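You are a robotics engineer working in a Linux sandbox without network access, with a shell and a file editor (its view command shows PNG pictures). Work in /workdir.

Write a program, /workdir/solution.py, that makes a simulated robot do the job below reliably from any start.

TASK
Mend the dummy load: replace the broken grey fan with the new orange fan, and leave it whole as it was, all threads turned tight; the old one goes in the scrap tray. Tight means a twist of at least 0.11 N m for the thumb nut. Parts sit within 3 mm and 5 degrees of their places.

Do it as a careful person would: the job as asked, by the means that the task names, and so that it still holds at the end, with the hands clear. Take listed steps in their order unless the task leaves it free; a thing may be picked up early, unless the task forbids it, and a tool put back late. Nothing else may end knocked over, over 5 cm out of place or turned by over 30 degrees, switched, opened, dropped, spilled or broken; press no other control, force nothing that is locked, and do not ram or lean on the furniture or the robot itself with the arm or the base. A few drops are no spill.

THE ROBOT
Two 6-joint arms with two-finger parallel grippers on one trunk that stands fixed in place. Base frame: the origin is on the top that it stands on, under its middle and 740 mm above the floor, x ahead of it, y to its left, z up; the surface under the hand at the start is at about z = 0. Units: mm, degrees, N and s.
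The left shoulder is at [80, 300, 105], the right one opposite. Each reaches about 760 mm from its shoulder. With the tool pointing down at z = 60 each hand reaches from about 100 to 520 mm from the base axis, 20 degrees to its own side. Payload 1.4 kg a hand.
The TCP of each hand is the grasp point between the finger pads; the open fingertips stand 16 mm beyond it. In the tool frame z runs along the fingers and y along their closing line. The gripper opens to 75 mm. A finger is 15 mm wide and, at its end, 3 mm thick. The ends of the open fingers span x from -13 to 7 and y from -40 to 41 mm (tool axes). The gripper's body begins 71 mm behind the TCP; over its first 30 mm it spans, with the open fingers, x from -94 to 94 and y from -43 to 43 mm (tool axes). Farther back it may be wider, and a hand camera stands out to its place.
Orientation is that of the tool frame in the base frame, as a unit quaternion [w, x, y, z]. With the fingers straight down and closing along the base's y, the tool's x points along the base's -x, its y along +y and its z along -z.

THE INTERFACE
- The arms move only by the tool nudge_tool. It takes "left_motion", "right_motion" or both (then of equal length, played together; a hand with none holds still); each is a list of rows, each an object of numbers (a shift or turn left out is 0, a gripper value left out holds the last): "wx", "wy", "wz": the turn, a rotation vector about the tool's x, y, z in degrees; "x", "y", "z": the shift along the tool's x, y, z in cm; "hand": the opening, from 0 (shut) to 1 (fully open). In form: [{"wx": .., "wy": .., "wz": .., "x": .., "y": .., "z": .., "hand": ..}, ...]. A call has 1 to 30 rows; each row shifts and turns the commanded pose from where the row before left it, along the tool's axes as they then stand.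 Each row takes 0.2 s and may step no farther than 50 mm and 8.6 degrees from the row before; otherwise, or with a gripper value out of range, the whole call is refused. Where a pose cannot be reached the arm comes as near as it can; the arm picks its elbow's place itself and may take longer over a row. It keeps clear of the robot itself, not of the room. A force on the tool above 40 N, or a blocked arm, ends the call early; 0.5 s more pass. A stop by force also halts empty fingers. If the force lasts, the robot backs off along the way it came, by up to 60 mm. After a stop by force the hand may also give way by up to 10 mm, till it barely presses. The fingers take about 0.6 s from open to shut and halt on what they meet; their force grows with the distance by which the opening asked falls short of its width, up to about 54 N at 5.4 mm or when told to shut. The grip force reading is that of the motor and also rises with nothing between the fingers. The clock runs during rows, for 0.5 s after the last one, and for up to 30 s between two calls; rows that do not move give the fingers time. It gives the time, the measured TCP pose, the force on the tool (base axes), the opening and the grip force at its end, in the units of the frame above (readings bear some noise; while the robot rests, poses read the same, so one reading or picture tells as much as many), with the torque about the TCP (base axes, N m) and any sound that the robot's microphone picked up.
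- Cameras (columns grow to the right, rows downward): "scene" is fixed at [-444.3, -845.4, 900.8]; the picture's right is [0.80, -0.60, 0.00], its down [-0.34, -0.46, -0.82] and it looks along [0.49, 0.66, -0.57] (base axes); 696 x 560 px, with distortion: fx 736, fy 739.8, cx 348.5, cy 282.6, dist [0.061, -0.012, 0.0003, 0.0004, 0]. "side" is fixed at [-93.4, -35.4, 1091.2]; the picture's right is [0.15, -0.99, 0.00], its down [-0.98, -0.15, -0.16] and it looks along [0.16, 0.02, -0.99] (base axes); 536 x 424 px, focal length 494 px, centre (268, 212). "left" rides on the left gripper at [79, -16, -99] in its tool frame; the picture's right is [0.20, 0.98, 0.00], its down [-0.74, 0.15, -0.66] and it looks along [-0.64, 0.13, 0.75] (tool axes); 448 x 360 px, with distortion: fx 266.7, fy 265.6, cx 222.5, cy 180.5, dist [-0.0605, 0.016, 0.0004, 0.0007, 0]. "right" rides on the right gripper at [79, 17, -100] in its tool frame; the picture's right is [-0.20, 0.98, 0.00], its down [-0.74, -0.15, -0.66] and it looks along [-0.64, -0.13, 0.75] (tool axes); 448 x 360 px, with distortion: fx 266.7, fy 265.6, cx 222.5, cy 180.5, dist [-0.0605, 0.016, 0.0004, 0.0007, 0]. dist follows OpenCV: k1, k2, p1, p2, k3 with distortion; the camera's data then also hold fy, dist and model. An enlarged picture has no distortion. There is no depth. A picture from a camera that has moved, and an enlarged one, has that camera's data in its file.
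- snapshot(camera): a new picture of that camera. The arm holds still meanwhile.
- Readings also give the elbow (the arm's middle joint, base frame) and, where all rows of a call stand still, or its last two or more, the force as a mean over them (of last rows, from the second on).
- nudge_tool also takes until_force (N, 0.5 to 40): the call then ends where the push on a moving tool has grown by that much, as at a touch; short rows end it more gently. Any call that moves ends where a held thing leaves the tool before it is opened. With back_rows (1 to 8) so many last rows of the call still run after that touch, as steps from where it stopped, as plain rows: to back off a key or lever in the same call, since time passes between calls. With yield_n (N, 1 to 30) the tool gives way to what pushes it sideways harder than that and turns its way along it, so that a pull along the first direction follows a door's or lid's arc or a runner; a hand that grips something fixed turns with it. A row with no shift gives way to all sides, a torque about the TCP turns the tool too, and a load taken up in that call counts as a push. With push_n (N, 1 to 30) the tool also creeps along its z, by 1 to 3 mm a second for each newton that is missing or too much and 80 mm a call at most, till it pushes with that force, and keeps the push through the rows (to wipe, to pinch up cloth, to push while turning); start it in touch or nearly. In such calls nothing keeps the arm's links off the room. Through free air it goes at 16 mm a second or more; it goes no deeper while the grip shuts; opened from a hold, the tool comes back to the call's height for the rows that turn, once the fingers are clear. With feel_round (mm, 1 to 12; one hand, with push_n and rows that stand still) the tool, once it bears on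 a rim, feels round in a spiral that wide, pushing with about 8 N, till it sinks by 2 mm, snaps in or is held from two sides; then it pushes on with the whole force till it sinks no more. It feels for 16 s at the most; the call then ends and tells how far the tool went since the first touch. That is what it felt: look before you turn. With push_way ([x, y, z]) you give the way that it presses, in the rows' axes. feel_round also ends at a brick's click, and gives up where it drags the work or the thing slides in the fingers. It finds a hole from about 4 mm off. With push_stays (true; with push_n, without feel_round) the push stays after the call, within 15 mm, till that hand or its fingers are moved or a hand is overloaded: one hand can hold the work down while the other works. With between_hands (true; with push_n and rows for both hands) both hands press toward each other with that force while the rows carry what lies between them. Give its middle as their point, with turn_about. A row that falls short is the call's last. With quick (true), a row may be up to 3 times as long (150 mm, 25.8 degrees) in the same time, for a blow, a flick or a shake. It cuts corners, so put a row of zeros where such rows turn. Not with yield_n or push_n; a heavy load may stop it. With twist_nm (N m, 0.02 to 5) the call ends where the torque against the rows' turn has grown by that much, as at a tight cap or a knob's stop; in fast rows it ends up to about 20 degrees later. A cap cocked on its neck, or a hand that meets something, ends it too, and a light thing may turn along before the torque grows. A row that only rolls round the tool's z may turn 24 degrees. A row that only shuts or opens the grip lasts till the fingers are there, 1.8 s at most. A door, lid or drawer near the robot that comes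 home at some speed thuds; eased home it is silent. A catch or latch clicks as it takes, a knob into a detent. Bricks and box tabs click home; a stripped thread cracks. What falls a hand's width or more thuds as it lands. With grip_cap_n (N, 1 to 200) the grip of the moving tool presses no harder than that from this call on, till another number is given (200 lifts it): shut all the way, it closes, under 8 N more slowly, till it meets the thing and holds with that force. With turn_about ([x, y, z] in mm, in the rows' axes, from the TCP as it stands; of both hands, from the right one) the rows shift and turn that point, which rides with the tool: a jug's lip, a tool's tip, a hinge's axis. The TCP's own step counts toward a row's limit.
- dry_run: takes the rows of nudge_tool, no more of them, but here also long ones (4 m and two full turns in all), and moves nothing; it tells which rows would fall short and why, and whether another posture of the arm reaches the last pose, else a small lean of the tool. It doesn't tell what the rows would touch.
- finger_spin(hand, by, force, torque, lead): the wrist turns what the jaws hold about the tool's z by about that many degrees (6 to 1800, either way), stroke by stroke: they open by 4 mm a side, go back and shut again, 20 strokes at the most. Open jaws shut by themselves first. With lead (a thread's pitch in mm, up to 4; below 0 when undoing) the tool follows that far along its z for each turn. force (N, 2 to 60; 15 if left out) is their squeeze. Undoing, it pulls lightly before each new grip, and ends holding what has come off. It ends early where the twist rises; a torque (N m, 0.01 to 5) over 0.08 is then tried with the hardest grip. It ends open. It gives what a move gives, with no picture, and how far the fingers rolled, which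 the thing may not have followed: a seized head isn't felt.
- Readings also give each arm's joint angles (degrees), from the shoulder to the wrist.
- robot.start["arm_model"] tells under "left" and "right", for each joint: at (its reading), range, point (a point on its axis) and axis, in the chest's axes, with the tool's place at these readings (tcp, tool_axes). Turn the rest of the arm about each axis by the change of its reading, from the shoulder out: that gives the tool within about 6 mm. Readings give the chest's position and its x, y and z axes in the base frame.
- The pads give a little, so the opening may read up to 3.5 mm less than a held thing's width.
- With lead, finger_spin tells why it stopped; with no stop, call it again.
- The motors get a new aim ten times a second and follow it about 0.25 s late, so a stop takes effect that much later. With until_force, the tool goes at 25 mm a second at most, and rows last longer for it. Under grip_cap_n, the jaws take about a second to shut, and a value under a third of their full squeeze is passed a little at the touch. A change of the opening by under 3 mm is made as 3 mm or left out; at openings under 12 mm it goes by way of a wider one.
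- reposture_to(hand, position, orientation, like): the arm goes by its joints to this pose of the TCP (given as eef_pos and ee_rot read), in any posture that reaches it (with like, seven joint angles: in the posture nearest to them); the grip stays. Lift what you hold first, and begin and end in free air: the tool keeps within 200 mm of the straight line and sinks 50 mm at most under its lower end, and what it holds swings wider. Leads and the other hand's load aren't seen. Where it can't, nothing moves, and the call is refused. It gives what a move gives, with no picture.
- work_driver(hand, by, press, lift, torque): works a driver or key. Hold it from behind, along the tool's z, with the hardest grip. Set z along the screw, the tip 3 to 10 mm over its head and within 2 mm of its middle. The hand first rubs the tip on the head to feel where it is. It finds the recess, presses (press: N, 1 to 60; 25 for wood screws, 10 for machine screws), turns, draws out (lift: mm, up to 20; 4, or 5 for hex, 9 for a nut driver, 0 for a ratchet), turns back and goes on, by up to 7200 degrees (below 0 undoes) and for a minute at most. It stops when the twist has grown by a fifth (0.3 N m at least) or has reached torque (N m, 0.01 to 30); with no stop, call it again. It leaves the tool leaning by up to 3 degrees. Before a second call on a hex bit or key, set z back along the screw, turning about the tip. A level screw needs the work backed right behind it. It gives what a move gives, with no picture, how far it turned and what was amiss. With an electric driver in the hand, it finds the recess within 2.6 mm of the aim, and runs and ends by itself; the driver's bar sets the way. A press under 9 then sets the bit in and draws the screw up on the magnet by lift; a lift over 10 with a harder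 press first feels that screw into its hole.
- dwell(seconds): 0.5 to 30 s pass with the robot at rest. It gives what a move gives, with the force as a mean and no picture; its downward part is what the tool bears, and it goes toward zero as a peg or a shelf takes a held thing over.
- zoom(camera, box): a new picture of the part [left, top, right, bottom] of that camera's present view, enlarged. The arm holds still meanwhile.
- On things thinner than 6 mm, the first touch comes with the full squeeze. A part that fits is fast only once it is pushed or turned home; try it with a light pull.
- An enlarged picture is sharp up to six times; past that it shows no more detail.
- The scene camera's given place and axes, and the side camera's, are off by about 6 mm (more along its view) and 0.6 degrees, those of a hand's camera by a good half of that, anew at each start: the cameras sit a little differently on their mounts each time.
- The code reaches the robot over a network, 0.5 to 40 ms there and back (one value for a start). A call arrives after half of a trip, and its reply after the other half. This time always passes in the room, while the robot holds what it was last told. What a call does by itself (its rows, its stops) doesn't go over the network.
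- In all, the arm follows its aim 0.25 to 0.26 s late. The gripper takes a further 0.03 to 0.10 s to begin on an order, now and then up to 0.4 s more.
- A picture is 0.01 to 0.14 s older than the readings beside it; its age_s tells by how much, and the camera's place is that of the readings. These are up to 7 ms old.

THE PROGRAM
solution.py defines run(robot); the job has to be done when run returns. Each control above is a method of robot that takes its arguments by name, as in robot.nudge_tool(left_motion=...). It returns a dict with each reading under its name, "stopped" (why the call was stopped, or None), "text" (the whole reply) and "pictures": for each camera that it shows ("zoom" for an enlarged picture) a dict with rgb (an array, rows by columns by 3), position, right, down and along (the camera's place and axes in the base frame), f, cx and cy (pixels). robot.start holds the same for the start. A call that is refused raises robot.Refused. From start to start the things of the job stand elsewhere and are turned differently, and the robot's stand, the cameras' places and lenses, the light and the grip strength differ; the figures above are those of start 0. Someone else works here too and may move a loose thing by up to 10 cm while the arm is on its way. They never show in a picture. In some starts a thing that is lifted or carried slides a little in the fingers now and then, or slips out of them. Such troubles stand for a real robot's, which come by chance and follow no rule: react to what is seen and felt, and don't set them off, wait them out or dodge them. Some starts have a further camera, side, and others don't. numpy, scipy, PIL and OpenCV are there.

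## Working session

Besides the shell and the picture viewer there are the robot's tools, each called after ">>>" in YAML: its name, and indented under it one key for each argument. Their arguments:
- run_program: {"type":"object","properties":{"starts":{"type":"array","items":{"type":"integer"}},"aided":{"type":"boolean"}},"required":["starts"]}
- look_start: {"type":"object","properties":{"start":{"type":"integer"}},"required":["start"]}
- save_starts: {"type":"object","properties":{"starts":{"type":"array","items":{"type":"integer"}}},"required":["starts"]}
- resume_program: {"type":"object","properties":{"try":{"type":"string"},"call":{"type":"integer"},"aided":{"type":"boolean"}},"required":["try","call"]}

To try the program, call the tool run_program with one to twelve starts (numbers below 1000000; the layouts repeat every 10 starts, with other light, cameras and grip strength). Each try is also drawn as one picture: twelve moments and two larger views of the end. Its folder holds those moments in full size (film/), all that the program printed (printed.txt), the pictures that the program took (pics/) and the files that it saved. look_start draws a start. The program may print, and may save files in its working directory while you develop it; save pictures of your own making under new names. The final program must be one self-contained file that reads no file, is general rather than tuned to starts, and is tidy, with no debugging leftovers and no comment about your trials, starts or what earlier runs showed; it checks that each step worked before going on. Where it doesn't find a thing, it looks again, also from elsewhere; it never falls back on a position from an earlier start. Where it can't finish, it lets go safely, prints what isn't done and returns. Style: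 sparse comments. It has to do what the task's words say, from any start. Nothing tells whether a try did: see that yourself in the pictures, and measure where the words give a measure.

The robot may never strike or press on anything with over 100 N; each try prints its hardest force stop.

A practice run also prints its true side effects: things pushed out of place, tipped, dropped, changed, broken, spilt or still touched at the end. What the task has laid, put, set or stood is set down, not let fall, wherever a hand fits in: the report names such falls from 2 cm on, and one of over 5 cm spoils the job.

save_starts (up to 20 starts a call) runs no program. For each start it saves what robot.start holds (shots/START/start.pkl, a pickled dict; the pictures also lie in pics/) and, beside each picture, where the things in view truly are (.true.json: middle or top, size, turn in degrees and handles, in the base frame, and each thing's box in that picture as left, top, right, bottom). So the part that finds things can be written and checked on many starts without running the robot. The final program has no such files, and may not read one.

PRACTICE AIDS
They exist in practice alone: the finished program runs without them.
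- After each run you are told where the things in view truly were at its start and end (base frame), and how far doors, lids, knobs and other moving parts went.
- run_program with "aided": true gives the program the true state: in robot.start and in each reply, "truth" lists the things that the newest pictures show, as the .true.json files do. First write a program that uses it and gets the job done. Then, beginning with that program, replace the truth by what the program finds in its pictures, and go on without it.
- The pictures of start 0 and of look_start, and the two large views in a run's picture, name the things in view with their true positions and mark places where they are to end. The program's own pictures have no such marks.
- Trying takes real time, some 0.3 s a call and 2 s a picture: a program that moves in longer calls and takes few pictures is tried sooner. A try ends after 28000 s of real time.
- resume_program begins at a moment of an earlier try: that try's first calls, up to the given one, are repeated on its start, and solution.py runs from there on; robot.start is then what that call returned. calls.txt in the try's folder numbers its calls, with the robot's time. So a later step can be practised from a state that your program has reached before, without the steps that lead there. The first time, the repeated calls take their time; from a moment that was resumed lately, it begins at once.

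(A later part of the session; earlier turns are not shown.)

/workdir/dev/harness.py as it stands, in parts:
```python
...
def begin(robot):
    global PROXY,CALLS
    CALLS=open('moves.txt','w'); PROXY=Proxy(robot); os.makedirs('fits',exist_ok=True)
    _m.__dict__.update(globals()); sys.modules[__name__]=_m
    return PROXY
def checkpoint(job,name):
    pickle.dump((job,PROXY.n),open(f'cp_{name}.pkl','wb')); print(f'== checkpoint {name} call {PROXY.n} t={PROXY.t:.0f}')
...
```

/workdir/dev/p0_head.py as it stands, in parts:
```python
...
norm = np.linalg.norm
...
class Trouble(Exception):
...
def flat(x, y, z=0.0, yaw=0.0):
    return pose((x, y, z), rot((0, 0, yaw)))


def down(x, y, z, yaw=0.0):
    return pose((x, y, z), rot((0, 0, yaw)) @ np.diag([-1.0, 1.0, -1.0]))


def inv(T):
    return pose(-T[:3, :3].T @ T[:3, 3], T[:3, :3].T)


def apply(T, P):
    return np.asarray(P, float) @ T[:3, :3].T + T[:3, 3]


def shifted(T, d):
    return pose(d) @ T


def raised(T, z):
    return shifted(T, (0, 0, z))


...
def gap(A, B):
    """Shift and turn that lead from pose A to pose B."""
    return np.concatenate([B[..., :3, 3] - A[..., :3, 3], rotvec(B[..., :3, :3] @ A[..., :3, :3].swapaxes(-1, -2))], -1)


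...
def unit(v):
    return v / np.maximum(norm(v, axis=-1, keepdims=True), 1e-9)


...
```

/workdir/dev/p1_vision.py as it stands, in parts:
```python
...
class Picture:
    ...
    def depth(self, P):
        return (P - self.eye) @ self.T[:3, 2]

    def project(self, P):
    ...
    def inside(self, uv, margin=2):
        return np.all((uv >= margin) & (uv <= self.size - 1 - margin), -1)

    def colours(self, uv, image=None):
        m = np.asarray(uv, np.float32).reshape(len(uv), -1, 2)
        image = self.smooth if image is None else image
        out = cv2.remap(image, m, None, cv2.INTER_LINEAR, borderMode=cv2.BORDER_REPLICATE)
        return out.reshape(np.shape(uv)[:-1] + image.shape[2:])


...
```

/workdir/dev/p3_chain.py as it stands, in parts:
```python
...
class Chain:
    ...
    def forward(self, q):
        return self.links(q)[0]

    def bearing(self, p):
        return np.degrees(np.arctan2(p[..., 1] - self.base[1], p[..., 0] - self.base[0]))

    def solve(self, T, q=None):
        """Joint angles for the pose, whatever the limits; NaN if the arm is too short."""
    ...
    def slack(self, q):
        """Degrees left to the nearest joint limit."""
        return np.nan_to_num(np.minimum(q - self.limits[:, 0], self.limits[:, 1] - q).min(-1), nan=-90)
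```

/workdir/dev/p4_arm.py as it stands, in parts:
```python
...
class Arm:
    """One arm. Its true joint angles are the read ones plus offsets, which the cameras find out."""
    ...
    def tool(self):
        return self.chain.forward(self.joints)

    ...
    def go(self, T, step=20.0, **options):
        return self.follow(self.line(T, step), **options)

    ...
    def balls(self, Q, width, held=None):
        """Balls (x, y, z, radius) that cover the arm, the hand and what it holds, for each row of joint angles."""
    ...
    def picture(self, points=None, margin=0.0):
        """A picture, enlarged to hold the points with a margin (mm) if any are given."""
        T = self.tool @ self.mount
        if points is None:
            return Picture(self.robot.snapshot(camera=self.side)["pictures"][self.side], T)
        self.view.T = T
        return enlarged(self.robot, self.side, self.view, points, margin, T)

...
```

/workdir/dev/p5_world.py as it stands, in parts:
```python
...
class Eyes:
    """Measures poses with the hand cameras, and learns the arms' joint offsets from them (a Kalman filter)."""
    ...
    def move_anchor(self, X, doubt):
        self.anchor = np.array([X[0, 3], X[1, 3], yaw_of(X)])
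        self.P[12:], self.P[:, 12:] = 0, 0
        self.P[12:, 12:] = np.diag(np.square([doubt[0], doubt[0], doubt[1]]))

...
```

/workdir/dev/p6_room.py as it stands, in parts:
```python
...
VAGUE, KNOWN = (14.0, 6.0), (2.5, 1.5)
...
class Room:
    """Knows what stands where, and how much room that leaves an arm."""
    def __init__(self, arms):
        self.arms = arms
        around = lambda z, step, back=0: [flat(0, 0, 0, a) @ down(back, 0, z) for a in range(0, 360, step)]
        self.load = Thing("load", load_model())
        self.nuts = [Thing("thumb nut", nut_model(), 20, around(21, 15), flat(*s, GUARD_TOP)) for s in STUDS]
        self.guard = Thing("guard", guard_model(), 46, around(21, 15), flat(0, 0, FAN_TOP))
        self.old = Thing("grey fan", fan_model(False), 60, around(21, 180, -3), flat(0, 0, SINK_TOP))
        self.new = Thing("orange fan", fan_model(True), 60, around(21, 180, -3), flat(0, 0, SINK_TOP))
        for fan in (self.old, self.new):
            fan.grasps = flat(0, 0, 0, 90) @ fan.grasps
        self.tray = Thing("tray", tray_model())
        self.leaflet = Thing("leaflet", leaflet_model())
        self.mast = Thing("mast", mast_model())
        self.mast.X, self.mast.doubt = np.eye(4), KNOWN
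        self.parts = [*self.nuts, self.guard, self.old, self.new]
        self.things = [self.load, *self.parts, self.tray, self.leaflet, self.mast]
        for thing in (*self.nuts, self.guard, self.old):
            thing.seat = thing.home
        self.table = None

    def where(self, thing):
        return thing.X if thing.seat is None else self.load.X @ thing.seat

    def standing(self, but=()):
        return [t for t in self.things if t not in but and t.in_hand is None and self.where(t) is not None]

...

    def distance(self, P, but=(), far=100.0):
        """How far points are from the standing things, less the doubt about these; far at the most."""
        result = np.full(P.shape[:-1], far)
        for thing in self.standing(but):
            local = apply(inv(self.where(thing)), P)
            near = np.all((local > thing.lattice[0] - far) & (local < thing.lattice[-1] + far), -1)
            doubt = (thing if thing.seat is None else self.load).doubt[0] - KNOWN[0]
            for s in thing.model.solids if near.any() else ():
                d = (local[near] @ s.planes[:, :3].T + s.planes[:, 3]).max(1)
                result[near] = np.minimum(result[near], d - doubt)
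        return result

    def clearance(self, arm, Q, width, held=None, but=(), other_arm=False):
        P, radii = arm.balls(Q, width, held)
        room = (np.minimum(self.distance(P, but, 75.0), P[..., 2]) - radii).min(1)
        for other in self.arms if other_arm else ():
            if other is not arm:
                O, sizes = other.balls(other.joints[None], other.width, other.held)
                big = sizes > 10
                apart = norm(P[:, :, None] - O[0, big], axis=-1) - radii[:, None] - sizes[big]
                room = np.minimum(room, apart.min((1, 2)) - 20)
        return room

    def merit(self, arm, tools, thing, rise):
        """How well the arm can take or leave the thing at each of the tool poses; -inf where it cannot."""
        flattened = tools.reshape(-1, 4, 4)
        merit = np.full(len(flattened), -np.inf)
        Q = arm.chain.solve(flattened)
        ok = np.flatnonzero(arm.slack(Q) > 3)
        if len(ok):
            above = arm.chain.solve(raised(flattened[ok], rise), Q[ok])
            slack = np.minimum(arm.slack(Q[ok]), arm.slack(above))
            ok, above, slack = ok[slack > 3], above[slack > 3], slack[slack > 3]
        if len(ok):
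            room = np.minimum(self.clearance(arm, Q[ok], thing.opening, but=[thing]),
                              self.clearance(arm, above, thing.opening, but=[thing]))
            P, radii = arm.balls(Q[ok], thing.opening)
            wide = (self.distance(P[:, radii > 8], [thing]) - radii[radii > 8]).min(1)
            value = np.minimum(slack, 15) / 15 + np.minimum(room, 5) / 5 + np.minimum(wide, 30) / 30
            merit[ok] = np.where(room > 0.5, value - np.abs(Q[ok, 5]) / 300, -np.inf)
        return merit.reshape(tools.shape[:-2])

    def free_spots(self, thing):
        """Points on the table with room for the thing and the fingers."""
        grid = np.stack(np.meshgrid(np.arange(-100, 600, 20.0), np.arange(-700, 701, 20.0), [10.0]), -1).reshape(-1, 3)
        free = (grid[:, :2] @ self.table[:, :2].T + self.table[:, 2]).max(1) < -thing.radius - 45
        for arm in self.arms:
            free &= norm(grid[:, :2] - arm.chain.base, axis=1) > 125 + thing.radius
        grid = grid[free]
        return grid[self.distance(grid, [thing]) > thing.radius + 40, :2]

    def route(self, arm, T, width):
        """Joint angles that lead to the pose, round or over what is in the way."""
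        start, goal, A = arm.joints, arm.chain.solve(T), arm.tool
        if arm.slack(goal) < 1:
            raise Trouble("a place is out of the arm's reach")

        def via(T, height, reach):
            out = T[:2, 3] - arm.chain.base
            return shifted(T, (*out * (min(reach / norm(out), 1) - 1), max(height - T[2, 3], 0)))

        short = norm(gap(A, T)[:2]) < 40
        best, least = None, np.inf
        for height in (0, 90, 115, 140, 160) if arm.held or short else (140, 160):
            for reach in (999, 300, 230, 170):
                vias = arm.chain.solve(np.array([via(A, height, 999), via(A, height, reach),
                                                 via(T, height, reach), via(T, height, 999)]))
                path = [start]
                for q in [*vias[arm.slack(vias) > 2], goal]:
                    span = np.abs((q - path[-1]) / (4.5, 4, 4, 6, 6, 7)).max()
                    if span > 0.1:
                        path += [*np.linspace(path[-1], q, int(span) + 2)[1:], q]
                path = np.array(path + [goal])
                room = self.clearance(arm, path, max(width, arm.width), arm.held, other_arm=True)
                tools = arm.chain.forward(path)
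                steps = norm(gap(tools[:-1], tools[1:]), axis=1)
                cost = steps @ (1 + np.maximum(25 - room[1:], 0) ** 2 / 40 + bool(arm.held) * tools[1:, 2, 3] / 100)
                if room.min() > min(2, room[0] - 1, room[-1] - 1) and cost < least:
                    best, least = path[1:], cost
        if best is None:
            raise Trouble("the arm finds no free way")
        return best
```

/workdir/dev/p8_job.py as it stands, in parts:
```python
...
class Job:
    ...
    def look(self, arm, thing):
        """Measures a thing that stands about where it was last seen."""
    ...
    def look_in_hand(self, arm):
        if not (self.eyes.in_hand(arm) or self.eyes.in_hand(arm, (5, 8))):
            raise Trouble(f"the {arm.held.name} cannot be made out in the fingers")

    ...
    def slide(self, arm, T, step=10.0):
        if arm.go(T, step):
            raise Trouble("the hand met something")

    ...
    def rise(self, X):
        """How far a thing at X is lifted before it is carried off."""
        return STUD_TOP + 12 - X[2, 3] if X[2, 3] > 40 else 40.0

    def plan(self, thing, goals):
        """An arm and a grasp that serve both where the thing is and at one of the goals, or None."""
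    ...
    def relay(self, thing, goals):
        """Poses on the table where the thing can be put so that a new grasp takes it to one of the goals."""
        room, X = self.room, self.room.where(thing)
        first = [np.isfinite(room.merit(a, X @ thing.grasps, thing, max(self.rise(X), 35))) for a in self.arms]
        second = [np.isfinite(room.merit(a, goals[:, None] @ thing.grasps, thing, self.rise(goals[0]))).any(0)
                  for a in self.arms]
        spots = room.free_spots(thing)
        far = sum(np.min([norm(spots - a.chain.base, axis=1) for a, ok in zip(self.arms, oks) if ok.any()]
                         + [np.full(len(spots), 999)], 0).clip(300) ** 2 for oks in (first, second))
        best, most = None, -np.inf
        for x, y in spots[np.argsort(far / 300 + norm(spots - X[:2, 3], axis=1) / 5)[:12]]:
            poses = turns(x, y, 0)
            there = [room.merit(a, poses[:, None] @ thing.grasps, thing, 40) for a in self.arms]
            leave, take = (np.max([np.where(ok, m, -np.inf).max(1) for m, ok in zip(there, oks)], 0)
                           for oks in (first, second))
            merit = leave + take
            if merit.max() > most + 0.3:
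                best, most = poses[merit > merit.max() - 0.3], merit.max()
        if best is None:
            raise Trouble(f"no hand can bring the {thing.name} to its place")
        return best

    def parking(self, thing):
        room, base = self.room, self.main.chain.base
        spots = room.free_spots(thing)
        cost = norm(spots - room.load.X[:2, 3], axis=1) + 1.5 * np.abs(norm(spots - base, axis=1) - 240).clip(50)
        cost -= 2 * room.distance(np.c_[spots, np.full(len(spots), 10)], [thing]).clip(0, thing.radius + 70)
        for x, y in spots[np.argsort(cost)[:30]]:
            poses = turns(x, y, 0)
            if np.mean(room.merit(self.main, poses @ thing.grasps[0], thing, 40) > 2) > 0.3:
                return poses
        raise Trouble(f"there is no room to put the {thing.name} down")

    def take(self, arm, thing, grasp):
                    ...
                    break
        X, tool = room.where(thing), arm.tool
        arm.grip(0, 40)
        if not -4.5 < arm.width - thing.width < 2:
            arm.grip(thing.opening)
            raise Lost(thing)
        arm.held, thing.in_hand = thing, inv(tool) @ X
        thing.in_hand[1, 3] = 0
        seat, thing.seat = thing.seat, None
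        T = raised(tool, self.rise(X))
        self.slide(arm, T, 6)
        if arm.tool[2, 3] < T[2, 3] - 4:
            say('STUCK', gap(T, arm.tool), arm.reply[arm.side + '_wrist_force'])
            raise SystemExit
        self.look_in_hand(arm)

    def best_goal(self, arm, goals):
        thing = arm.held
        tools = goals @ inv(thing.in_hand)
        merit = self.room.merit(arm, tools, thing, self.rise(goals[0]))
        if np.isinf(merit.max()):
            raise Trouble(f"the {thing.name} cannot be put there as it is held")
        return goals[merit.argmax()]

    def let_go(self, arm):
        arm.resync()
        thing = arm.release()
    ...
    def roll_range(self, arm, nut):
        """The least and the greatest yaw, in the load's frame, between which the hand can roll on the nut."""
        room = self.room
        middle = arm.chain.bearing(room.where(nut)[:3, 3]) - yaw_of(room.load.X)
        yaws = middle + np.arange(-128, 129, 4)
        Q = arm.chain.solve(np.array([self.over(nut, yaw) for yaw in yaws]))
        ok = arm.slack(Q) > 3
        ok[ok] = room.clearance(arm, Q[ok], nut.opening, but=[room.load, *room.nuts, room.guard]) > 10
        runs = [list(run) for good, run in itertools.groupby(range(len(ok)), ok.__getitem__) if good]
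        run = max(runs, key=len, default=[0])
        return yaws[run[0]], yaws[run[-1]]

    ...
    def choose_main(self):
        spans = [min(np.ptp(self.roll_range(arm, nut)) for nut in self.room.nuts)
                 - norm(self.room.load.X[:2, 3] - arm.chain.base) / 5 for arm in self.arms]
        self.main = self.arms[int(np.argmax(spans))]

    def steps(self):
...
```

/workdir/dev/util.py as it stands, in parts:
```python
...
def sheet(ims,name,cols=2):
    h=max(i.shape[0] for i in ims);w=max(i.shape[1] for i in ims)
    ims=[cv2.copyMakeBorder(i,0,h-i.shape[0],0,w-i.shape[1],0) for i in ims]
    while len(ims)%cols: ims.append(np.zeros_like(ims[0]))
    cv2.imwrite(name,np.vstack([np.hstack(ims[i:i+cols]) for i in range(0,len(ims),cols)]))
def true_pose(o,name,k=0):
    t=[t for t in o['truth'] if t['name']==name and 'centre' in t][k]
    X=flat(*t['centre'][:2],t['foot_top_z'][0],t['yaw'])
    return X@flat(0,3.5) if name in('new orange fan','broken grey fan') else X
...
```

```bash
cd /workdir; cat > dev/p7_find.py <<'E'


# ---------------------------------------------------------------- finding things

def chroma(rgb):
    return rgb / (rgb.sum(-1, keepdims=True) + 1e-6)


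def ground(step, z=0.0, x=(-400, 900), y=(-900, 900)):
    return np.stack(np.meshgrid(np.arange(*x, step), np.arange(*y, step), [float(z)]), -1)[:, :, 0]


def sampled(pic, P):
    """The picture's colours at a grid of points, and which of these it shows."""
    uv = pic.project(P)
    return pic.colours(uv), pic.inside(uv) & (pic.depth(P) > 30) & (unit(P - pic.eye) @ pic.T[:3, 2] > 0.6)


def like_table(rgb, table):
    return (norm(chroma(rgb) - table, axis=-1) < 0.4 * norm(table - 1 / 3)) & (rgb.sum(-1) > 60)


def table_colour(pic, near):
    """The commonest strong colour of the ground round a point."""
    P = ground(8, 0, near[0] + np.array([-250, 250]), near[1] + np.array([-250, 250]))
    rgb, seen = sampled(pic, P)
    c = chroma(rgb[seen & (rgb.sum(-1) > 90)])
    c = c[norm(c - 1 / 3, axis=1) > 0.05]
    if len(c) < 50:
        return None
    picks = c[::len(c) // 50]
    votes = norm(c[:, None] - picks, axis=-1) < 0.025
    return c[votes[:, votes.sum(0).argmax()]].mean(0)


def table_outline(pics, near):
    """The half planes (a, b, c: a x + b y + c < 0) that bound what the pictures show of the table."""
    P = ground(10)
    table = np.zeros(P.shape[:2], bool)
    for pic in pics:
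        colour = table_colour(pic, near)
        if colour is not None:
            rgb, seen = sampled(pic, P)
            table |= cv2.erode(np.uint8(like_table(rgb, colour) & seen), np.ones((3, 3))) > 0
    if table.sum() < 100:
        raise Trouble("the table cannot be made out")
    return ConvexHull(P[table][:, :2]).equations
E
cat >> dev/util.py <<'E'

def start_of(n):
    s=pickle.load(open(f'/workdir/shots/{n}/start.pkl','rb'))
    s['truth']=list({(t['name'],str(t.get('centre'))):t for f in glob.glob(f'/workdir/shots/{n}/pics/*.true.json') for t in json.load(open(f))['things']}.values())
    return s
E
cat > dev/t.py <<'E'
ims=[]
for n in range(10,20):
    s=start_of(n); L=true_pose(s,'dummy load')
    for cams in (('scene','side'),('scene',)):
        pics=[Picture(s['pictures'][c]) for c in cams]
        H=table_outline(pics,L[:2,3]); P=ground(4); rgb,seen=sampled(pics[-1],P)
        ins=np.uint8((P[...,:2]@H[:,:2].T+H[:,2]).max(-1)<0)
        im=(rgb*seen[...,None]).astype(np.uint8)[:,:,::-1].copy(); im[cv2.morphologyEx(ins,cv2.MORPH_GRADIENT,np.ones((3,3)))>0]=(255,0,255)
        ims.append(im.transpose(1,0,2)[::-1,::-1].copy())
    print(n,[table_colour(Picture(s['pictures'][c]),L[:2,3]) for c in ('scene','side','left','right')])
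sheet(ims,'/workdir/v/a.jpg',4)
E
dev/mk dev/t.py
```

```text
10 [array([0.24, 0.37, 0.39], dtype=float32), array([0.24, 0.37, 0.39], dtype=float32), array([0.25, 0.37, 0.38], dtype=float32), None]
11 [array([0.25, 0.38, 0.37], dtype=float32), array([0.24, 0.38, 0.38], dtype=float32), array([0.24, 0.38, 0.38], dtype=float32), array([0.24, 0.38, 0.39], dtype=float32)]
12 [array([0.25, 0.38, 0.37], dtype=float32), array([0.25, 0.38, 0.37], dtype=float32), None, None]
13 [array([0.25, 0.38, 0.37], dtype=float32), array([0.24, 0.38, 0.38], dtype=float32), array([0.24, 0.38, 0.38], dtype=float32), None]
14 [array([0.25, 0.38, 0.37], dtype=float32), array([0.25, 0.38, 0.38], dtype=float32), array([0.24, 0.37, 0.38], dtype=float32), None]
15 [array([0.24, 0.38, 0.38], dtype=float32), array([0.25, 0.38, 0.36], dtype=float32), array([0.25, 0.38, 0.37], dtype=float32), None]
16 [array([0.23, 0.37, 0.4 ], dtype=float32), array([0.24, 0.37, 0.38], dtype=float32), array([0.23, 0.38, 0.4 ], dtype=float32), array([0.24, 0.37, 0.38], dtype=float32)]
17 [array([0.23, 0.38, 0.38], dtype=float32), array([0.25, 0.38, 0.38], dtype=float32), array([0.23, 0.38, 0.39], dtype=float32), None]
18 [array([0.25, 0.38, 0.38], dtype=float32), array([0.24, 0.37, 0.38], dtype=float32), None, array([0.24, 0.37, 0.38], dtype=float32)]
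19 [array([0.24, 0.38, 0.39], dtype=float32), array([0.25, 0.37, 0.38], dtype=float32), array([0.24, 0.38, 0.38], dtype=float32), None]
```

View /workdir/v/a.jpg

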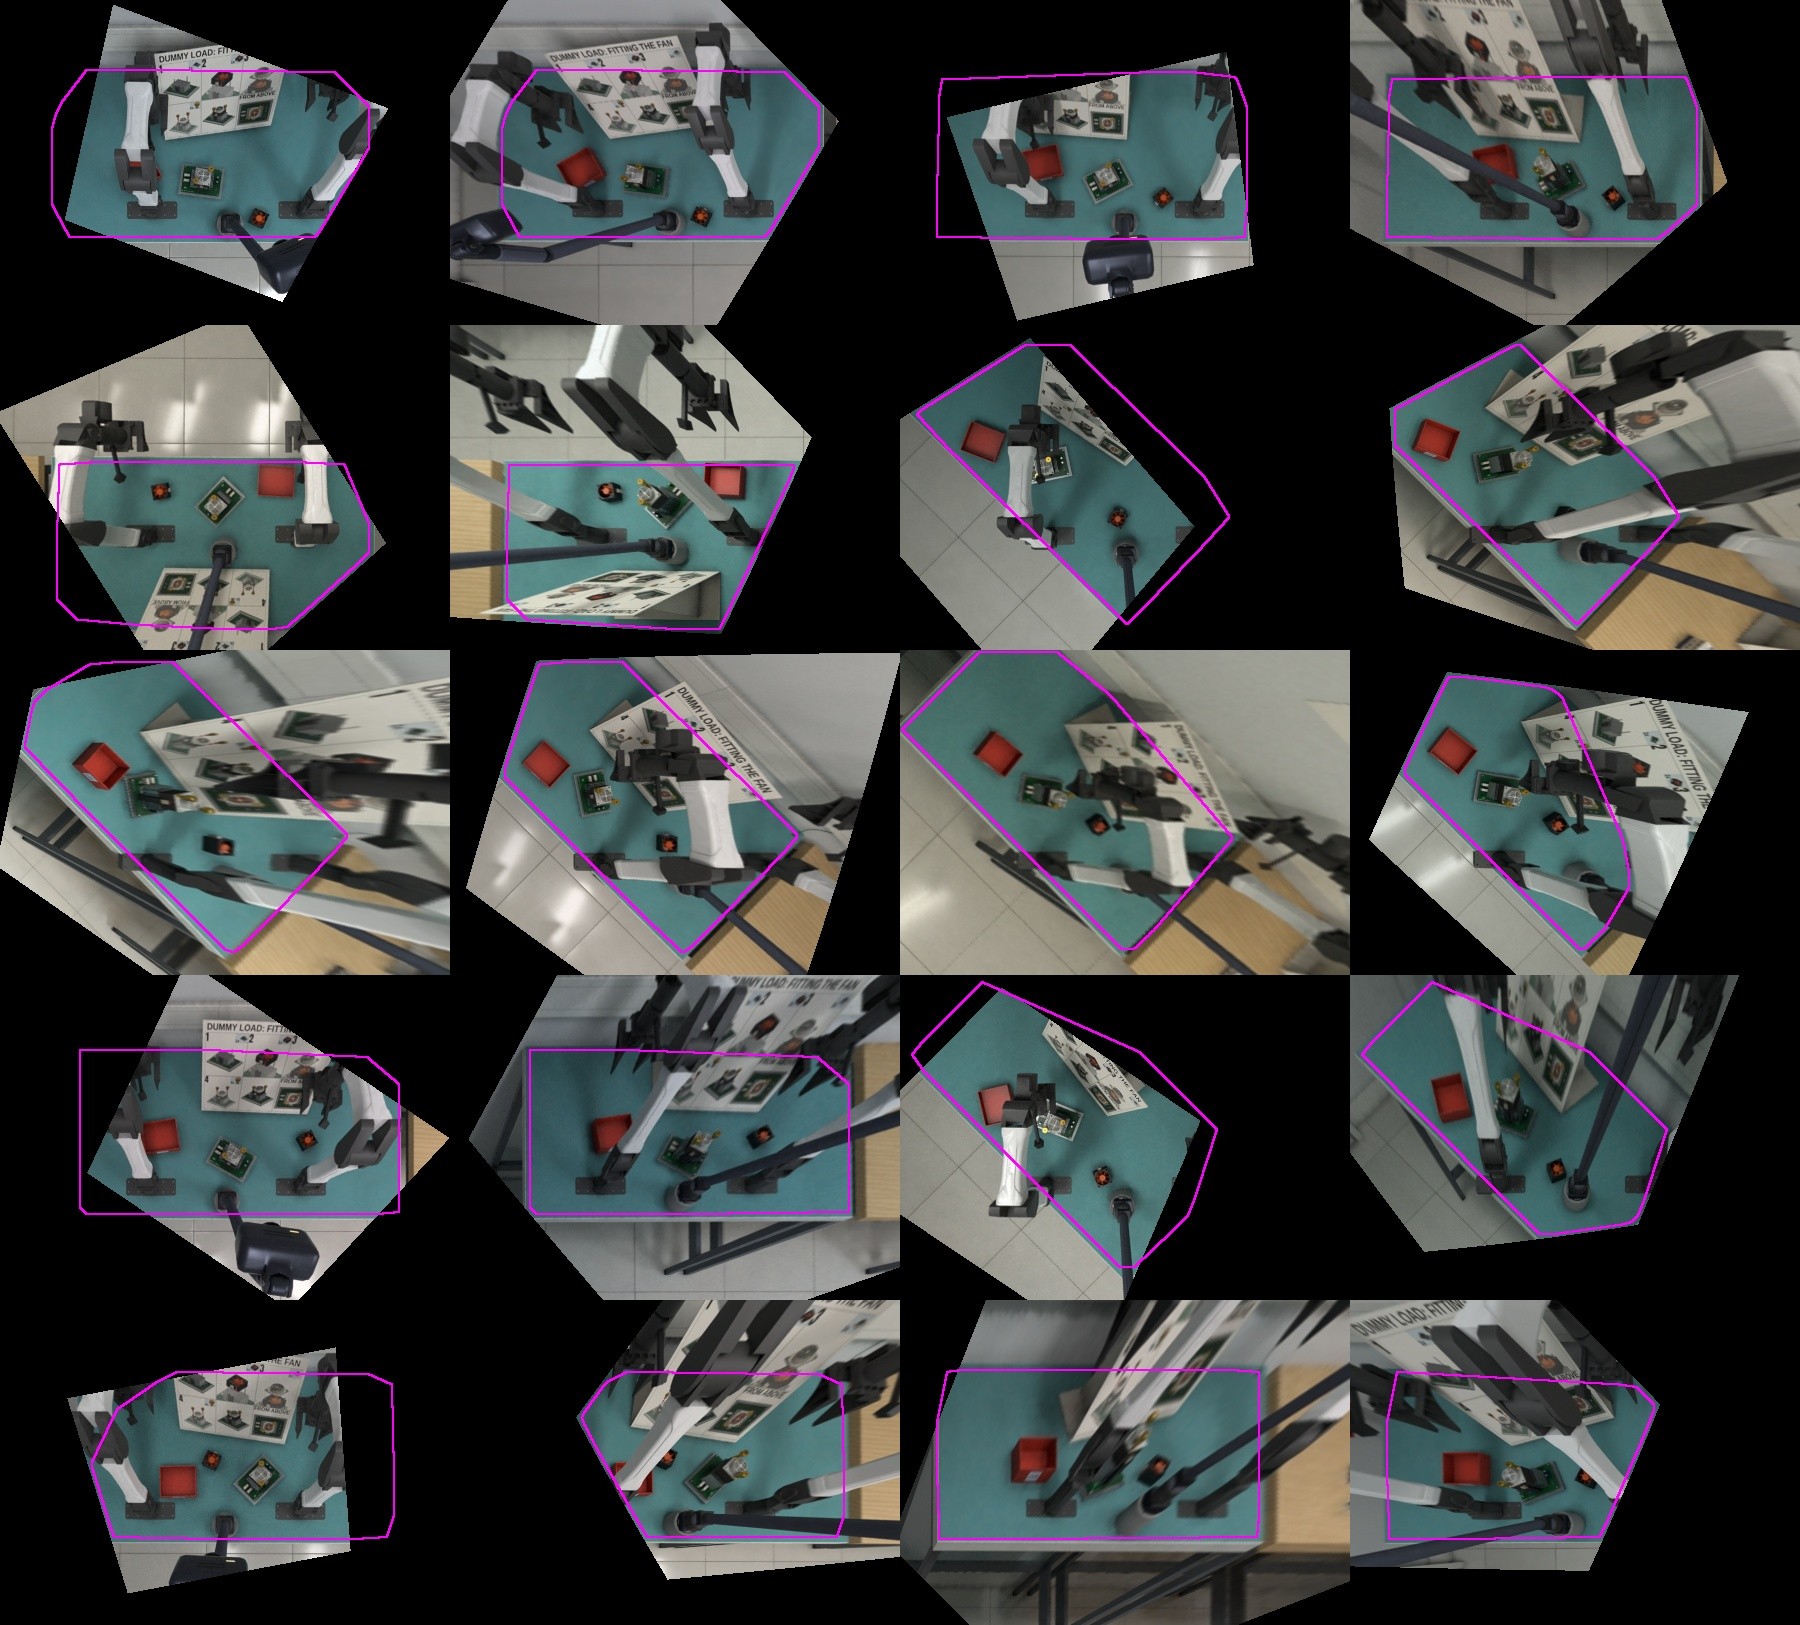

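```bash
cd /workdir; cat > dev/plan.py <<'E'
VERB='-v' in sys.argv
def say(*a): pass
class R:
    def __init__(s,st): s.start=st
LOG=[]
def tele(self,path,still=1,width=None,**o):
    self.q=np.array(path[-1])-self.offset; self.aim=self.q
    if self.slack(np.array(path)).min()<1: LOG.append('SLACK %.0f'%self.slack(np.array(path)).min())
    if width is not None: self.width=width
    return 'x' if 'twist_nm' in o else None
Arm.follow=tele; Arm.resync=lambda s:None; Arm.nudge=lambda s,*a,**k:None
def _set(s,T,*a,**k): s.go(T); return True
Arm.settle=_set
def _cal(s): s.calibrated=True; return 1
Arm.calibrate=_cal
Eyes.measure=lambda s,arm,model,guess,*a,**k:guess
Eyes.in_hand=lambda s,*a,**k:True
class PJ(Job):
    def take(s,arm,thing,grasp):
        def g(w,f=None): arm.width=w or thing.width
        arm.grip=g; LOG.append(f'{arm.side[0]}:{thing.name[:5]}'); Job.take(s,arm,thing,grasp)
    def bear_down(s,arm,T): s.slide(arm,T); LOG.append('@%d,%d'%(T[0,3],T[1,3]))
    def look_on_load(s,arm,thing): return gap(thing.home,thing.seat)
    def twist(s,arm): return 1
    def travel(s,arm,T,width=None):
        Job.travel(s,arm,T,width)
_route=Room.route
def route(s,arm,T,width):
    p=_route(s,arm,T,width); c=s.clearance(arm,p,max(width,arm.width),arm.held,other_arm=True)
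    if c.min()<8: LOG.append(f'(c{c.min():.0f})')
    return p
Room.route=route
def setup(n,rng=None):
    st=start_of(n); j=PJ(R(st)); r=j.room
    for a in j.arms:
        def g(w,f=None,a=a): a.width=w or 20
        a.grip=g
    for t,name in((r.load,'dummy load'),(r.new,'new orange fan'),(r.tray,'scrap tray'),(r.leaflet,'fan leaflet')):
        t.X=true_pose(st,name)
    r.table=table_outline([Picture(st['pictures']['scene'])],r.load.X[:2,3])
    if rng is not None:
        for t in (r.load,r.new,r.tray):
            X0=t.X
            for _ in range(200):
                t.X=flat(*(X0[:2,3]+rng.uniform(-70,70,2)),0,rng.uniform(0,360)); P=apply(t.X,t.lattice)
                if r.distance(P,[t]).min()>10 and (P[:,:2]@r.table[:,:2].T+r.table[:,2]).max()<0 and min(norm(P[:,:2]-a.chain.base,axis=1).min() for a in j.arms)>100: break
            else: t.X=X0
    j.eyes.move_anchor(r.load.X,VAGUE); return j
if __name__=='__main__':
  import traceback
  seeds=[int(a) for a in sys.argv[1:] if a.isdigit()] or [0]
  for seed in seeds:
   for n in range(10):
    j=setup(n,np.random.default_rng(seed*100+n) if seed else None); LOG.clear(); t=time.time()
    try:
        j.choose_main(); LOG.append(f'main={j.main.side[0]} {[int(np.ptp(j.roll_range(j.main,u))) for u in j.room.nuts]}')
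        for f,thing in j.steps(): f(thing)
    except Trouble as e:
        LOG.append(f'FAIL {f.__name__} {e} load {j.room.load.X[:2,3]} new {j.room.new.X[:2,3]} tray {j.room.tray.X[:2,3]}')
        if VERB: traceback.print_exc()
    print(seed,n,f'{time.time()-t:.0f}s',' '.join(LOG))
E
dev/mk dev/plan.py 2>&1 | tail -30
```

```text
0 0 0s main=l [0, 0] FAIL unscrew a place is out of the arm's reach load [172. 105.] new [  24.83 -117.52] tray [209. 352.]
0 1 0s main=l [0, 0] FAIL unscrew a place is out of the arm's reach load [171.  69.] new [ 103.25 -151.68] tray [236. 324.]
Traceback (most recent call last):
  File "/tmp/run_2437.py", line 1523, in <module>
    j=setup(n,np.random.default_rng(seed*100+n) if seed else None); LOG.clear(); t=time.time()
  File "/tmp/run_2437.py", line 1508, in setup
    t.X=true_pose(st,name)
        ~~~~~~~~~^^^^^^^^^
  File "/tmp/run_2437.py", line 1456, in true_pose
    t=[t for t in o['truth'] if t['name']==name and 'centre' in t][k]
      ~~~~~~~~~~~~~~~~~~~~~~~~~~~~~~~~~~~~~~~~~~~~~~~~~~~~~~~~~~~~^^^
IndexError: list index out of range
```

```bash
cd /workdir; python3 - <<'E'
s=open('dev/p6_room.py').read()
s=s.replace('''    def distance(self, P, but=(), far=100.0):
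        """How far points are from the standing things, less the doubt about these; far at the most."""''','''    def distance(self, P, but=(), far=100.0, wary=True):
        """How far points are from the standing things (if wary, less the doubt about these); far at the most."""''')
s=s.replace('''            doubt = (thing if thing.seat is None else self.load).doubt[0] - KNOWN[0]''','''            doubt = wary * ((thing if thing.seat is None else self.load).doubt[0] - KNOWN[0])''')
s=s.replace('''but=(), other_arm=False):
        P, radii = arm.balls(Q, width, held)
        room = (np.minimum(self.distance(P, but, 75.0), P[..., 2]) - radii).min(1)
        for other in self.arms if other_arm else ():''','''but=(), wary=False):
        P, radii = arm.balls(Q, width, held)
        room = (np.minimum(self.distance(P, but, 75.0, wary), P[..., 2]) - radii).min(1)
        for other in self.arms if wary else ():''')
s=s.replace("arm.held, other_arm=True)","arm.held, wary=True)")
open('dev/p6_room.py','w').write(s)
s=open('dev/p8_job.py').read()
s=s.replace("but=[room.load, *room.nuts, room.guard]) > 10","but=[room.load, *room.parts]) > 15")
open('dev/p8_job.py','w').write(s)
s=open('dev/plan.py').read()
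s=s.replace("other_arm=True","wary=True").replace("        t.X=true_pose(st,name)\n","        t.X=true_pose(st,name) if any(x['name']==name for x in st['truth']) else flat(-180,20,0,90)\n")
open('dev/plan.py','w').write(s)
E
wc -l dev/p[0-9]_*; dev/mk dev/plan.py 2>&1 | tail -30
```

```text
   99 dev/p0_head.py
  291 dev/p1_vision.py
  108 dev/p2_models.py
   64 dev/p3_chain.py
  209 dev/p4_arm.py
   78 dev/p5_world.py
  140 dev/p6_room.py
   47 dev/p7_find.py
  400 dev/p8_job.py
 1436 total
0 0 3s main=l [240, 248] (c7) l:thumb @20,139 l:thumb @280,79 l:guard @199,-79 l:grey  (c8) @206,350 r:orang (c6) l:guard l:thumb l:thumb
0 1 1s main=l [240, 248] l:thumb @259,160 l:thumb FAIL park the arm finds no free way load [171.  69.] new [ 103.25 -151.68] tray [236. 324.]
0 2 1s main=l [240, 240] l:thumb @279,119 l:thumb @59,120 l:guard @99,-99 r:grey  FAIL scrap the arm finds no free way load [190.  20.] new [232.39 251.45] tray [ 277. -204.]
0 3 1s main=l [240, 248] l:thumb @219,200 l:thumb @279,120 l:guard FAIL park the arm finds no free way load [342. 303.] new [131.91  29.64] tray [436. 555.]
0 4 2s main=l [248, 240] l:thumb @260,459 l:thumb @299,199 l:guard @179,180 l:grey  (c8) @448,515 l:orang l:guard l:thumb l:thumb
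0 5 3s main=l [240, 240] l:thumb @219,399 l:thumb @299,159 l:guard @479,280 l:grey  (c4) @489,499 l:orang (c8) @177,118 l:orang l:guard l:thumb l:thumb
0 6 3s main=r [240, 240] r:thumb @259,-140 r:thumb @279,-80 r:guard @279,-459 l:grey  (c5) @253,261 r:orang r:guard r:thumb r:thumb
0 7 1s main=l [240, 248] l:thumb @219,120 l:thumb @239,359 l:guard @219,-19 l:grey  @381,492 r:orang FAIL mount the arm finds no free way load [325. 254.] new [101.75  76.69] tray [384. 493.]
0 8 1s main=r [248, 248] (c-1) r:thumb @259,-320 r:thumb @120,0 r:guard @220,-420 FAIL scrap no hand can bring the grey fan to its place load [ 184. -133.] new [257.8   53.42] tray [172. 184.]
0 9 2s main=l [248, 248] (c-8) l:thumb @239,240 l:thumb @19,140 l:guard @380,360 l:grey  (c4) @216,390 l:orang l:guard l:thumb l:thumb FAIL mount the arm finds no free way load [167. 124.] new [167. 124.] tray [219. 392.]
```

```bash
cd /workdir; python3 - <<'E'
s=open('dev/plan.py').read()
s=s.replace('''    p=_route(s,arm,T,width); c=''','''    try: p=_route(s,arm,T,width)
    except Trouble:
        def who(q):
            P,rad=arm.balls(q[None],max(width,arm.width),arm.held)
            d={t.name:(s.distance(P,[u for u in s.things if u is not t])-rad)[0] for t in s.standing()}
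            k=min(d,key=lambda k:d[k].min()); return f'{k} {d[k].min():.0f} ball {d[k].argmin()} all {s.clearance(arm,q[None],width,arm.held,wary=True)[0]:.0f} q {q.round()}'
        LOG.append(f'\\n   from {arm.tool[:3,3].round()} [{who(arm.joints)}]\\n   to {T[:3,3].round()} [{who(arm.chain.solve(T))}]\\n'); raise
    c=''')
open('dev/plan.py','w').write(s)
E
dev/mk dev/plan.py 2>&1 | tail -30 | cut -c1-220
```

```text
0 0 3s main=l [240, 248] (c7) l:thumb @20,139 l:thumb @280,79 l:guard @199,-79 l:grey  (c8) @206,350 r:orang (c6) l:guard l:thumb l:thumb
0 1 1s main=l [240, 248] l:thumb @259,160 l:thumb 
   from [137.  79. 115.] [guard 6 ball 92 all 6 q [ 63.  -2. 109.  73.  90.  46.]]
   to [  0. 140.  61.] [mast 41 ball 123 all 30 q [125. -19. 135.  64.  90. -70.]]
 FAIL park the arm finds no free way load [171.  69.] new [ 103.25 -151.68] tray [236. 324.]
0 2 1s main=l [240, 240] l:thumb @279,119 l:thumb @59,120 l:guard @99,-99 r:grey  
   from [ 100. -100.   56.] [guard 25 ball 1 all 25 q [79. 34. 76. 70. 90. 64.]]
   to [232. 380. 160.] [load 55 ball 48 all 30 q [-25.  -8. 104.  84.  90.   0.]]
 FAIL scrap the arm finds no free way load [190.  20.] new [232.39 251.45] tray [ 277. -204.]
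0 3 1s main=l [240, 248] l:thumb @219,200 l:thumb @279,120 l:guard 
   from [342. 303. 115.] [load 12 ball 48 all 12 q [-2. 12. 94. 74. 90.  9.]]
   to [  0. 140.  61.] [mast 32 ball 123 all 30 q [123. -17. 133.  63.  90. -57.]]
 FAIL park the arm finds no free way load [342. 303.] new [131.91  29.64] tray [436. 555.]
0 4 2s main=l [248, 240] l:thumb @260,459 l:thumb @299,199 l:guard @179,180 l:grey  (c8) @448,515 l:orang l:guard l:thumb l:thumb
0 5 3s main=l [240, 240] l:thumb @219,399 l:thumb @299,159 l:guard @479,280 l:grey  (c4) @489,499 l:orang (c8) @177,118 l:orang l:guard l:thumb l:thumb
0 6 2s main=r [240, 240] r:thumb @259,-140 r:thumb @279,-80 r:guard @279,-459 l:grey  (c5) @253,261 r:orang r:guard r:thumb r:thumb
0 7 1s main=l [240, 248] l:thumb @219,120 l:thumb @239,359 l:guard @219,-19 l:grey  @381,492 r:orang 
   from [ 232. -380.  160.] [load 55 ball 48 all 30 q [-25.  -8. 104.  84.  90.   0.]]
   to [99. 76. 61.] [mast 6 ball 46 all 6 q [79. 30. 82. 69. 90. 57.]]
 FAIL mount the arm finds no free way load [325. 254.] new [101.75  76.69] tray [384. 493.]
0 8 1s main=r [248, 248] (c-1) r:thumb @259,-320 r:thumb @120,0 r:guard @220,-420 FAIL scrap no hand can bring the grey fan to its place load [ 184. -133.] new [257.8   53.42] tray [172. 184.]
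0 9 2s main=l [248, 248] (c-8) l:thumb @239,240 l:thumb @19,140 l:guard @380,360 l:grey  (c4) @216,390 l:orang l:guard l:thumb l:thumb 
   from [200. 110. 132.] [guard 31 ball 18 all 17 q [ 64.  -7. 109.  77.  90. -78.]]
   to [ 20. 140.  61.] [mast 20 ball 59 all 20 q [118. -19. 135.  64.  90. -62.]]
 FAIL mount the arm finds no free way load [167. 124.] new [167. 124.] tray [219. 392.]
```

```bash
cd /workdir; python3 - <<'E'
s=open('dev/p6_room.py').read()
i=s.index('    def route(')
s=s[:i]+'''    def route(self, arm, T, width):
        """Joint angles that lead to the pose, round or over what is in the way."""
        A, base = arm.tool, arm.chain.base
        start, goal = arm.joints, arm.chain.solve(T)
        if arm.slack(goal) < 1:
            raise Trouble("a place is out of the arm's reach")

        def via(T, height, reach):
            out = T[:2, 3] - base
            T = shifted(T, (*out * (min(reach / norm(out), 1) - 1), 0))
            Q = arm.chain.solve(np.array([raised(T, z) for z in np.linspace(max(height - T[2, 3], 0), 0, 6)]))
            return list(Q[arm.slack(Q) > 2][:1])

        def anywhere():
            k, r = self.chance.uniform((0, 170), (1, 400))
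            b = k * arm.chain.bearing(A[:3, 3]) + (1 - k) * arm.chain.bearing(T[:3, 3]) + self.chance.uniform(-30, 30)
            p = base + r * np.array([np.cos(np.radians(b)), np.sin(np.radians(b))])
            return via(down(*p, 60, b + self.chance.uniform(-110, 110)), self.chance.uniform(90, 165), r)

        def weigh(vias):
            path = [start]
            for q in [*vias, goal]:
                span = np.abs((q - path[-1]) / (4.5, 4, 4, 6, 6, 7)).max()
                if span > 0.1:
                    path += [*np.linspace(path[-1], q, int(span) + 2)[1:], q]
            path = np.array(path + [goal])
            room = self.clearance(arm, path, max(width, arm.width), arm.held, wary=True)
            tools = arm.chain.forward(path)
            steps = norm(gap(tools[:-1], tools[1:]), axis=1)
            cost = steps @ (1 + np.maximum(25 - room[1:], 0) ** 2 / 40 + bool(arm.held) * tools[1:, 2, 3] / 100)
            return cost if room.min() > min(3, room[0] - 1, room[-1] - 1) else np.inf, path[1:]

        heights = (0, 90, 115, 140, 160) if arm.held or norm(gap(A, T)[:2]) < 40 else (140, 160)
        ends = [(via(A, z, 999), via(T, z, 999)) for z in heights]
        options = [weigh(a + via(A, z, r) + via(T, z, r) + b) for z, (a, b) in zip(heights, ends) for r in (999, 290, 200)]
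        for k in range(300):
            if np.isfinite([o[0] for o in options]).sum() >= (3 if k else 1):
                break
            a, b = ends[-1 - k % len(ends)]
            options.append(weigh(a + anywhere() + (anywhere() if k % 3 == 2 else []) + b))
        cost, path = min(options, key=lambda o: o[0])
        if np.isinf(cost):
            raise Trouble("the arm finds no free way")
        return path
'''
s=s.replace("        self.table = None\n","        self.table = None\n        self.chance = np.random.default_rng(0)\n")
s=s.replace("< -thing.radius - 45","< -thing.radius - 30").replace("> 125 + thing.radius","> 135").replace("> thing.radius + 40, :2]","> thing.radius + 25, :2]")
s=s.replace("""            merit[ok] = np.where(room > 0.5, value - np.abs(Q[ok, 5]) / 300, -np.inf)""","""            value -= np.abs(Q[ok, 5]) / 300 + (norm(flattened[ok, :2, 3] - arm.chain.base, axis=1) - 330).clip(0) / 100
            merit[ok] = np.where(room > 0.5, value, -np.inf)""")
open('dev/p6_room.py','w').write(s)
s=open('dev/p8_job.py').read()
s=s.replace('''        cost = norm(spots - room.load.X[:2, 3], axis=1) + 1.5 * np.abs(norm(spots - base, axis=1) - 240).clip(50)
''','''        cost = norm(spots - room.load.X[:2, 3], axis=1) + 2 * np.abs(norm(spots - base, axis=1) - 240).clip(60)
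        # The ground between the arms stays free for handing things on.
        cost += 3 * (430 - norm(spots - base * (1, -1), axis=1)).clip(0, 70) + 3 * (130 - spots[:, 0]).clip(0)
''')
s=s.replace("poses[:, None] @ thing.grasps, thing, 40) for a in self.arms]","poses[:, None] @ thing.grasps, thing, 40) + (a is self.main) for a in self.arms]")
open('dev/p8_job.py','w').write(s)
E
dev/mk dev/plan.py 0 1 2 2>&1 | cut -c1-220
```

```text
0 0 2s main=l [240, 248] (c7) l:thumb @279,100 l:thumb @240,219 l:guard @379,379 l:grey  (c8) @206,350 r:orang (c4) l:guard l:thumb l:thumb
0 1 2s main=l [240, 248] l:thumb @259,160 l:thumb @220,200 l:guard @139,479 l:grey  (c8) @233,323 r:orang l:guard l:thumb l:thumb
0 2 2s main=l [240, 240] l:thumb @279,119 l:thumb @219,140 l:guard @99,160 r:grey  (c5) @274,-205 l:orang l:guard l:thumb l:thumb
0 3 3s main=l [240, 248] l:thumb @219,220 l:thumb @239,280 l:guard @279,100 l:grey  (c4) @437,552 l:orang @182,41 l:orang l:guard l:thumb l:thumb
0 4 2s main=l [248, 240] l:thumb @260,459 l:thumb @319,439 l:guard @240,180 l:grey  (c8) @448,515 l:orang l:guard l:thumb l:thumb
0 5 3s main=l [240, 240] l:thumb @219,379 l:thumb @299,159 l:guard @299,479 l:grey  (c4) @489,499 l:orang (c8) @217,118 l:orang l:guard l:thumb l:thumb
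0 6 2s main=r [240, 240] r:thumb @259,-140 r:thumb @259,-80 r:guard @139,-180 l:grey  (c5) @253,261 r:orang r:guard r:thumb r:thumb
0 7 3s main=l [240, 248] l:thumb @219,379 l:thumb @219,119 l:guard @199,299 l:grey  @381,492 r:orang (c6) @140,-3 l:orang l:guard l:thumb l:thumb
0 8 3s main=r [248, 248] (c-2) r:thumb @239,-320 r:thumb @260,-239 r:guard @340,-360 r:grey  @120,16 l:grey  (c4) @169,185 r:orang r:guard r:thumb r:thumb
0 9 2s main=l [248, 248] (c-8) l:thumb @239,200 l:thumb @220,259 l:guard @380,360 l:grey  (c4) @216,390 l:orang l:guard l:thumb l:thumb
1 0 4s main=l [240, 248] (c7) l:thumb @279,100 l:thumb @240,259 l:guard @119,519 l:grey  (c4) @258,400 r:orang (c6) @22,-160 r:orang l:guard l:thumb l:thumb
1 1 1s main=l [240, 248] l:thumb @259,180 l:thumb @260,120 l:guard @139,519 l:grey  @241,380 FAIL mount no hand can bring the orange fan to its place load [171.  69.] new [  62.16 -114.59] tray [244.1  381.86]
1 2 2s main=l [240, 240] l:thumb @279,119 l:thumb (c7) @219,160 l:guard @99,160 r:grey  (c5) @255,-234 l:orang l:guard l:thumb l:thumb
1 3 2s main=l [240, 248] l:thumb @219,220 l:thumb @239,280 l:guard @300,120 l:grey  (c8) @498,492 l:orang l:guard l:thumb l:thumb
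1 4 2s main=l [248, 240] l:thumb @259,459 l:thumb @319,439 l:guard @240,180 l:grey  (c4) @480,475 l:orang (c5) l:guard l:thumb l:thumb
1 5 2s main=l [240, 240] l:thumb @219,379 l:thumb (c8) @240,319 l:guard @299,479 l:grey  (c4) @478,501 l:orang l:guard l:thumb l:thumb
1 6 2s main=r [240, 240] r:thumb @259,-140 r:thumb @259,-80 r:guard @219,-220 l:grey  (c4) @247,273 r:orang (c3) r:guard r:thumb r:thumb
1 7 3s main=l [240, 248] l:thumb @219,379 l:thumb @219,119 l:guard @279,439 l:grey  (c4) @427,477 r:orang @140,-3 l:orang l:guard l:thumb l:thumb
1 8 2s main=r [248, 248] (c-2) r:thumb @239,-320 r:thumb @260,-239 r:guard @340,-360 r:grey  (c4) @154,137 r:orang r:guard r:thumb r:thumb
1 9 3s main=l [248, 248] (c-8) l:thumb @239,200 l:thumb @240,300 l:guard @99,480 l:grey  (c4) @252,451 l:orang l:guard l:thumb l:thumb
2 0 4s main=l [240, 248] (c7) l:thumb @279,100 l:thumb @240,239 l:guard @139,559 l:grey  @210,405 r:orang (c4) l:guard l:thumb l:thumb
2 1 2s main=l [240, 248] l:thumb @259,180 l:thumb @260,120 l:guard @119,459 l:grey  (c5) @261,354 l:orang (c5) l:guard l:thumb l:thumb
2 2 2s main=l [240, 240] l:thumb @279,119 l:thumb @299,200 l:guard @239,339 r:grey  @235,-198 l:orang l:guard l:thumb l:thumb
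2 3 2s main=l [240, 248] l:thumb @219,220 l:thumb @239,280 l:guard @300,120 l:grey  @496,485 l:orang (c5) l:guard l:thumb l:thumb
2 4 2s main=l [248, 240] l:thumb @260,459 l:thumb @299,199 l:guard @179,160 l:grey  @404,520 l:orang l:guard l:thumb l:thumb
2 5 1s main=l [240, 240] l:thumb @219,379 l:thumb (c8) @240,319 l:guard @299,479 FAIL scrap no hand can bring the grey fan to its place load [338. 317.] new [192.75 112.32] tray [496.84 537.13]
2 6 2s main=r [240, 240] r:thumb @259,-140 r:thumb @259,-80 r:guard @219,-220 l:grey  @274,272 r:orang r:guard r:thumb r:thumb
2 7 1s main=l [240, 248] l:thumb @219,379 l:thumb @219,119 l:guard @339,420 l:grey  (c4) @414,558 FAIL mount no hand can bring the orange fan to its place load [325. 254.] new [97.89 53.91] tray [412.53 560.59]
2 8 2s main=r [248, 248] (c-2) r:thumb @239,-320 r:thumb @260,-239 r:guard @340,-360 r:grey  (c4) @104,118 r:orang r:guard r:thumb r:thumb
2 9 2s main=l [248, 248] (c-8) l:thumb @239,200 l:thumb @240,259 l:guard (c7) @139,500 l:grey  @282,402 l:orang l:guard (c7) l:thumb l:thumb
```

```bash
cd /workdir; python3 - <<'E'
s=open('dev/p8_job.py').read()
i=s.index('        seat, thing.seat = thing.seat, None\n        T = raised(tool'); k=s.index('    def best_goal')
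s=s[:i]+'''        seat, thing.seat = thing.seat, None
        if seat is not None:
            self.pull_off(arm, seat)
        self.slide(arm, raised(tool, self.rise(X)), 6)
        self.look_in_hand(arm)

    def pull_off(self, arm, seat):
        thing, T = arm.held, arm.tool
        for lift in (7, 14, 21, 28):
            self.slide(arm, raised(T, lift), 4)
            self.look_in_hand(arm)
            risen = (inv(self.look(arm, self.room.load)) @ arm.tool @ thing.in_hand)[2, 3] - seat[2, 3]
            say('pull', lift, risen, arm.tool[2, 3] - T[2, 3], arm.reply[arm.side + '_wrist_force'], brief())
            if risen > 5:
                return
        raise Trouble(f"the {thing.name} does not come off")

'''+s[k:]
open('dev/p8_job.py','w').write(s)
E
cat >> dev/harness.py <<'E'
def brief():
    return ' '.join(f"{t['name'].split()[-2][:3]}{[int(v) for v in t['centre']]}y{t['yaw']:.0f}t{t['tilt']}".replace(' ','') for t in PROXY.truth or [] if 'centre' in t and t['name'] not in('fan leaflet',))
def truth_survey(j,robot):
    r=j.room; rng=np.random.default_rng(1)
    for t,name in((r.load,'dummy load'),(r.new,'new orange fan'),(r.tray,'scrap tray'),(r.leaflet,'fan leaflet')):
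        if any(x['name']==name for x in robot.truth): t.X=true_pose(robot.truth,name)@flat(*rng.normal(0,5,2),0,rng.normal(0,2))
    r.table=table_outline([Picture(robot.start['pictures']['scene'])],r.load.X[:2,3])
    j.eyes.move_anchor(r.load.X,VAGUE); j.choose_main()
E
cat > dev/x7.py <<'E'
def run(robot):
    import traceback
    W=time.time(); robot=begin(robot); j=Job(robot); truth_survey(j,robot)
    _l=Job.look_in_hand
    def lih(s,arm):
        try: _l(s,arm)
        except Trouble:
            if arm.held is not s.room.old: raise
    Job.look_in_hand=lih
    for i,(f,thing) in enumerate(j.steps()):
        try: f(thing)
        except Trouble as e:
            traceback.print_exc(limit=-3,file=sys.stdout); j.main.picture(); say(brief()); return
        say('done',i,f.__name__,thing.name,f'wall {time.time()-W:.0f} cpu {time.process_time():.0f}',brief()); checkpoint(j,str(i))
E
dev/build dev/x7.py
```

```text
(no output)
```

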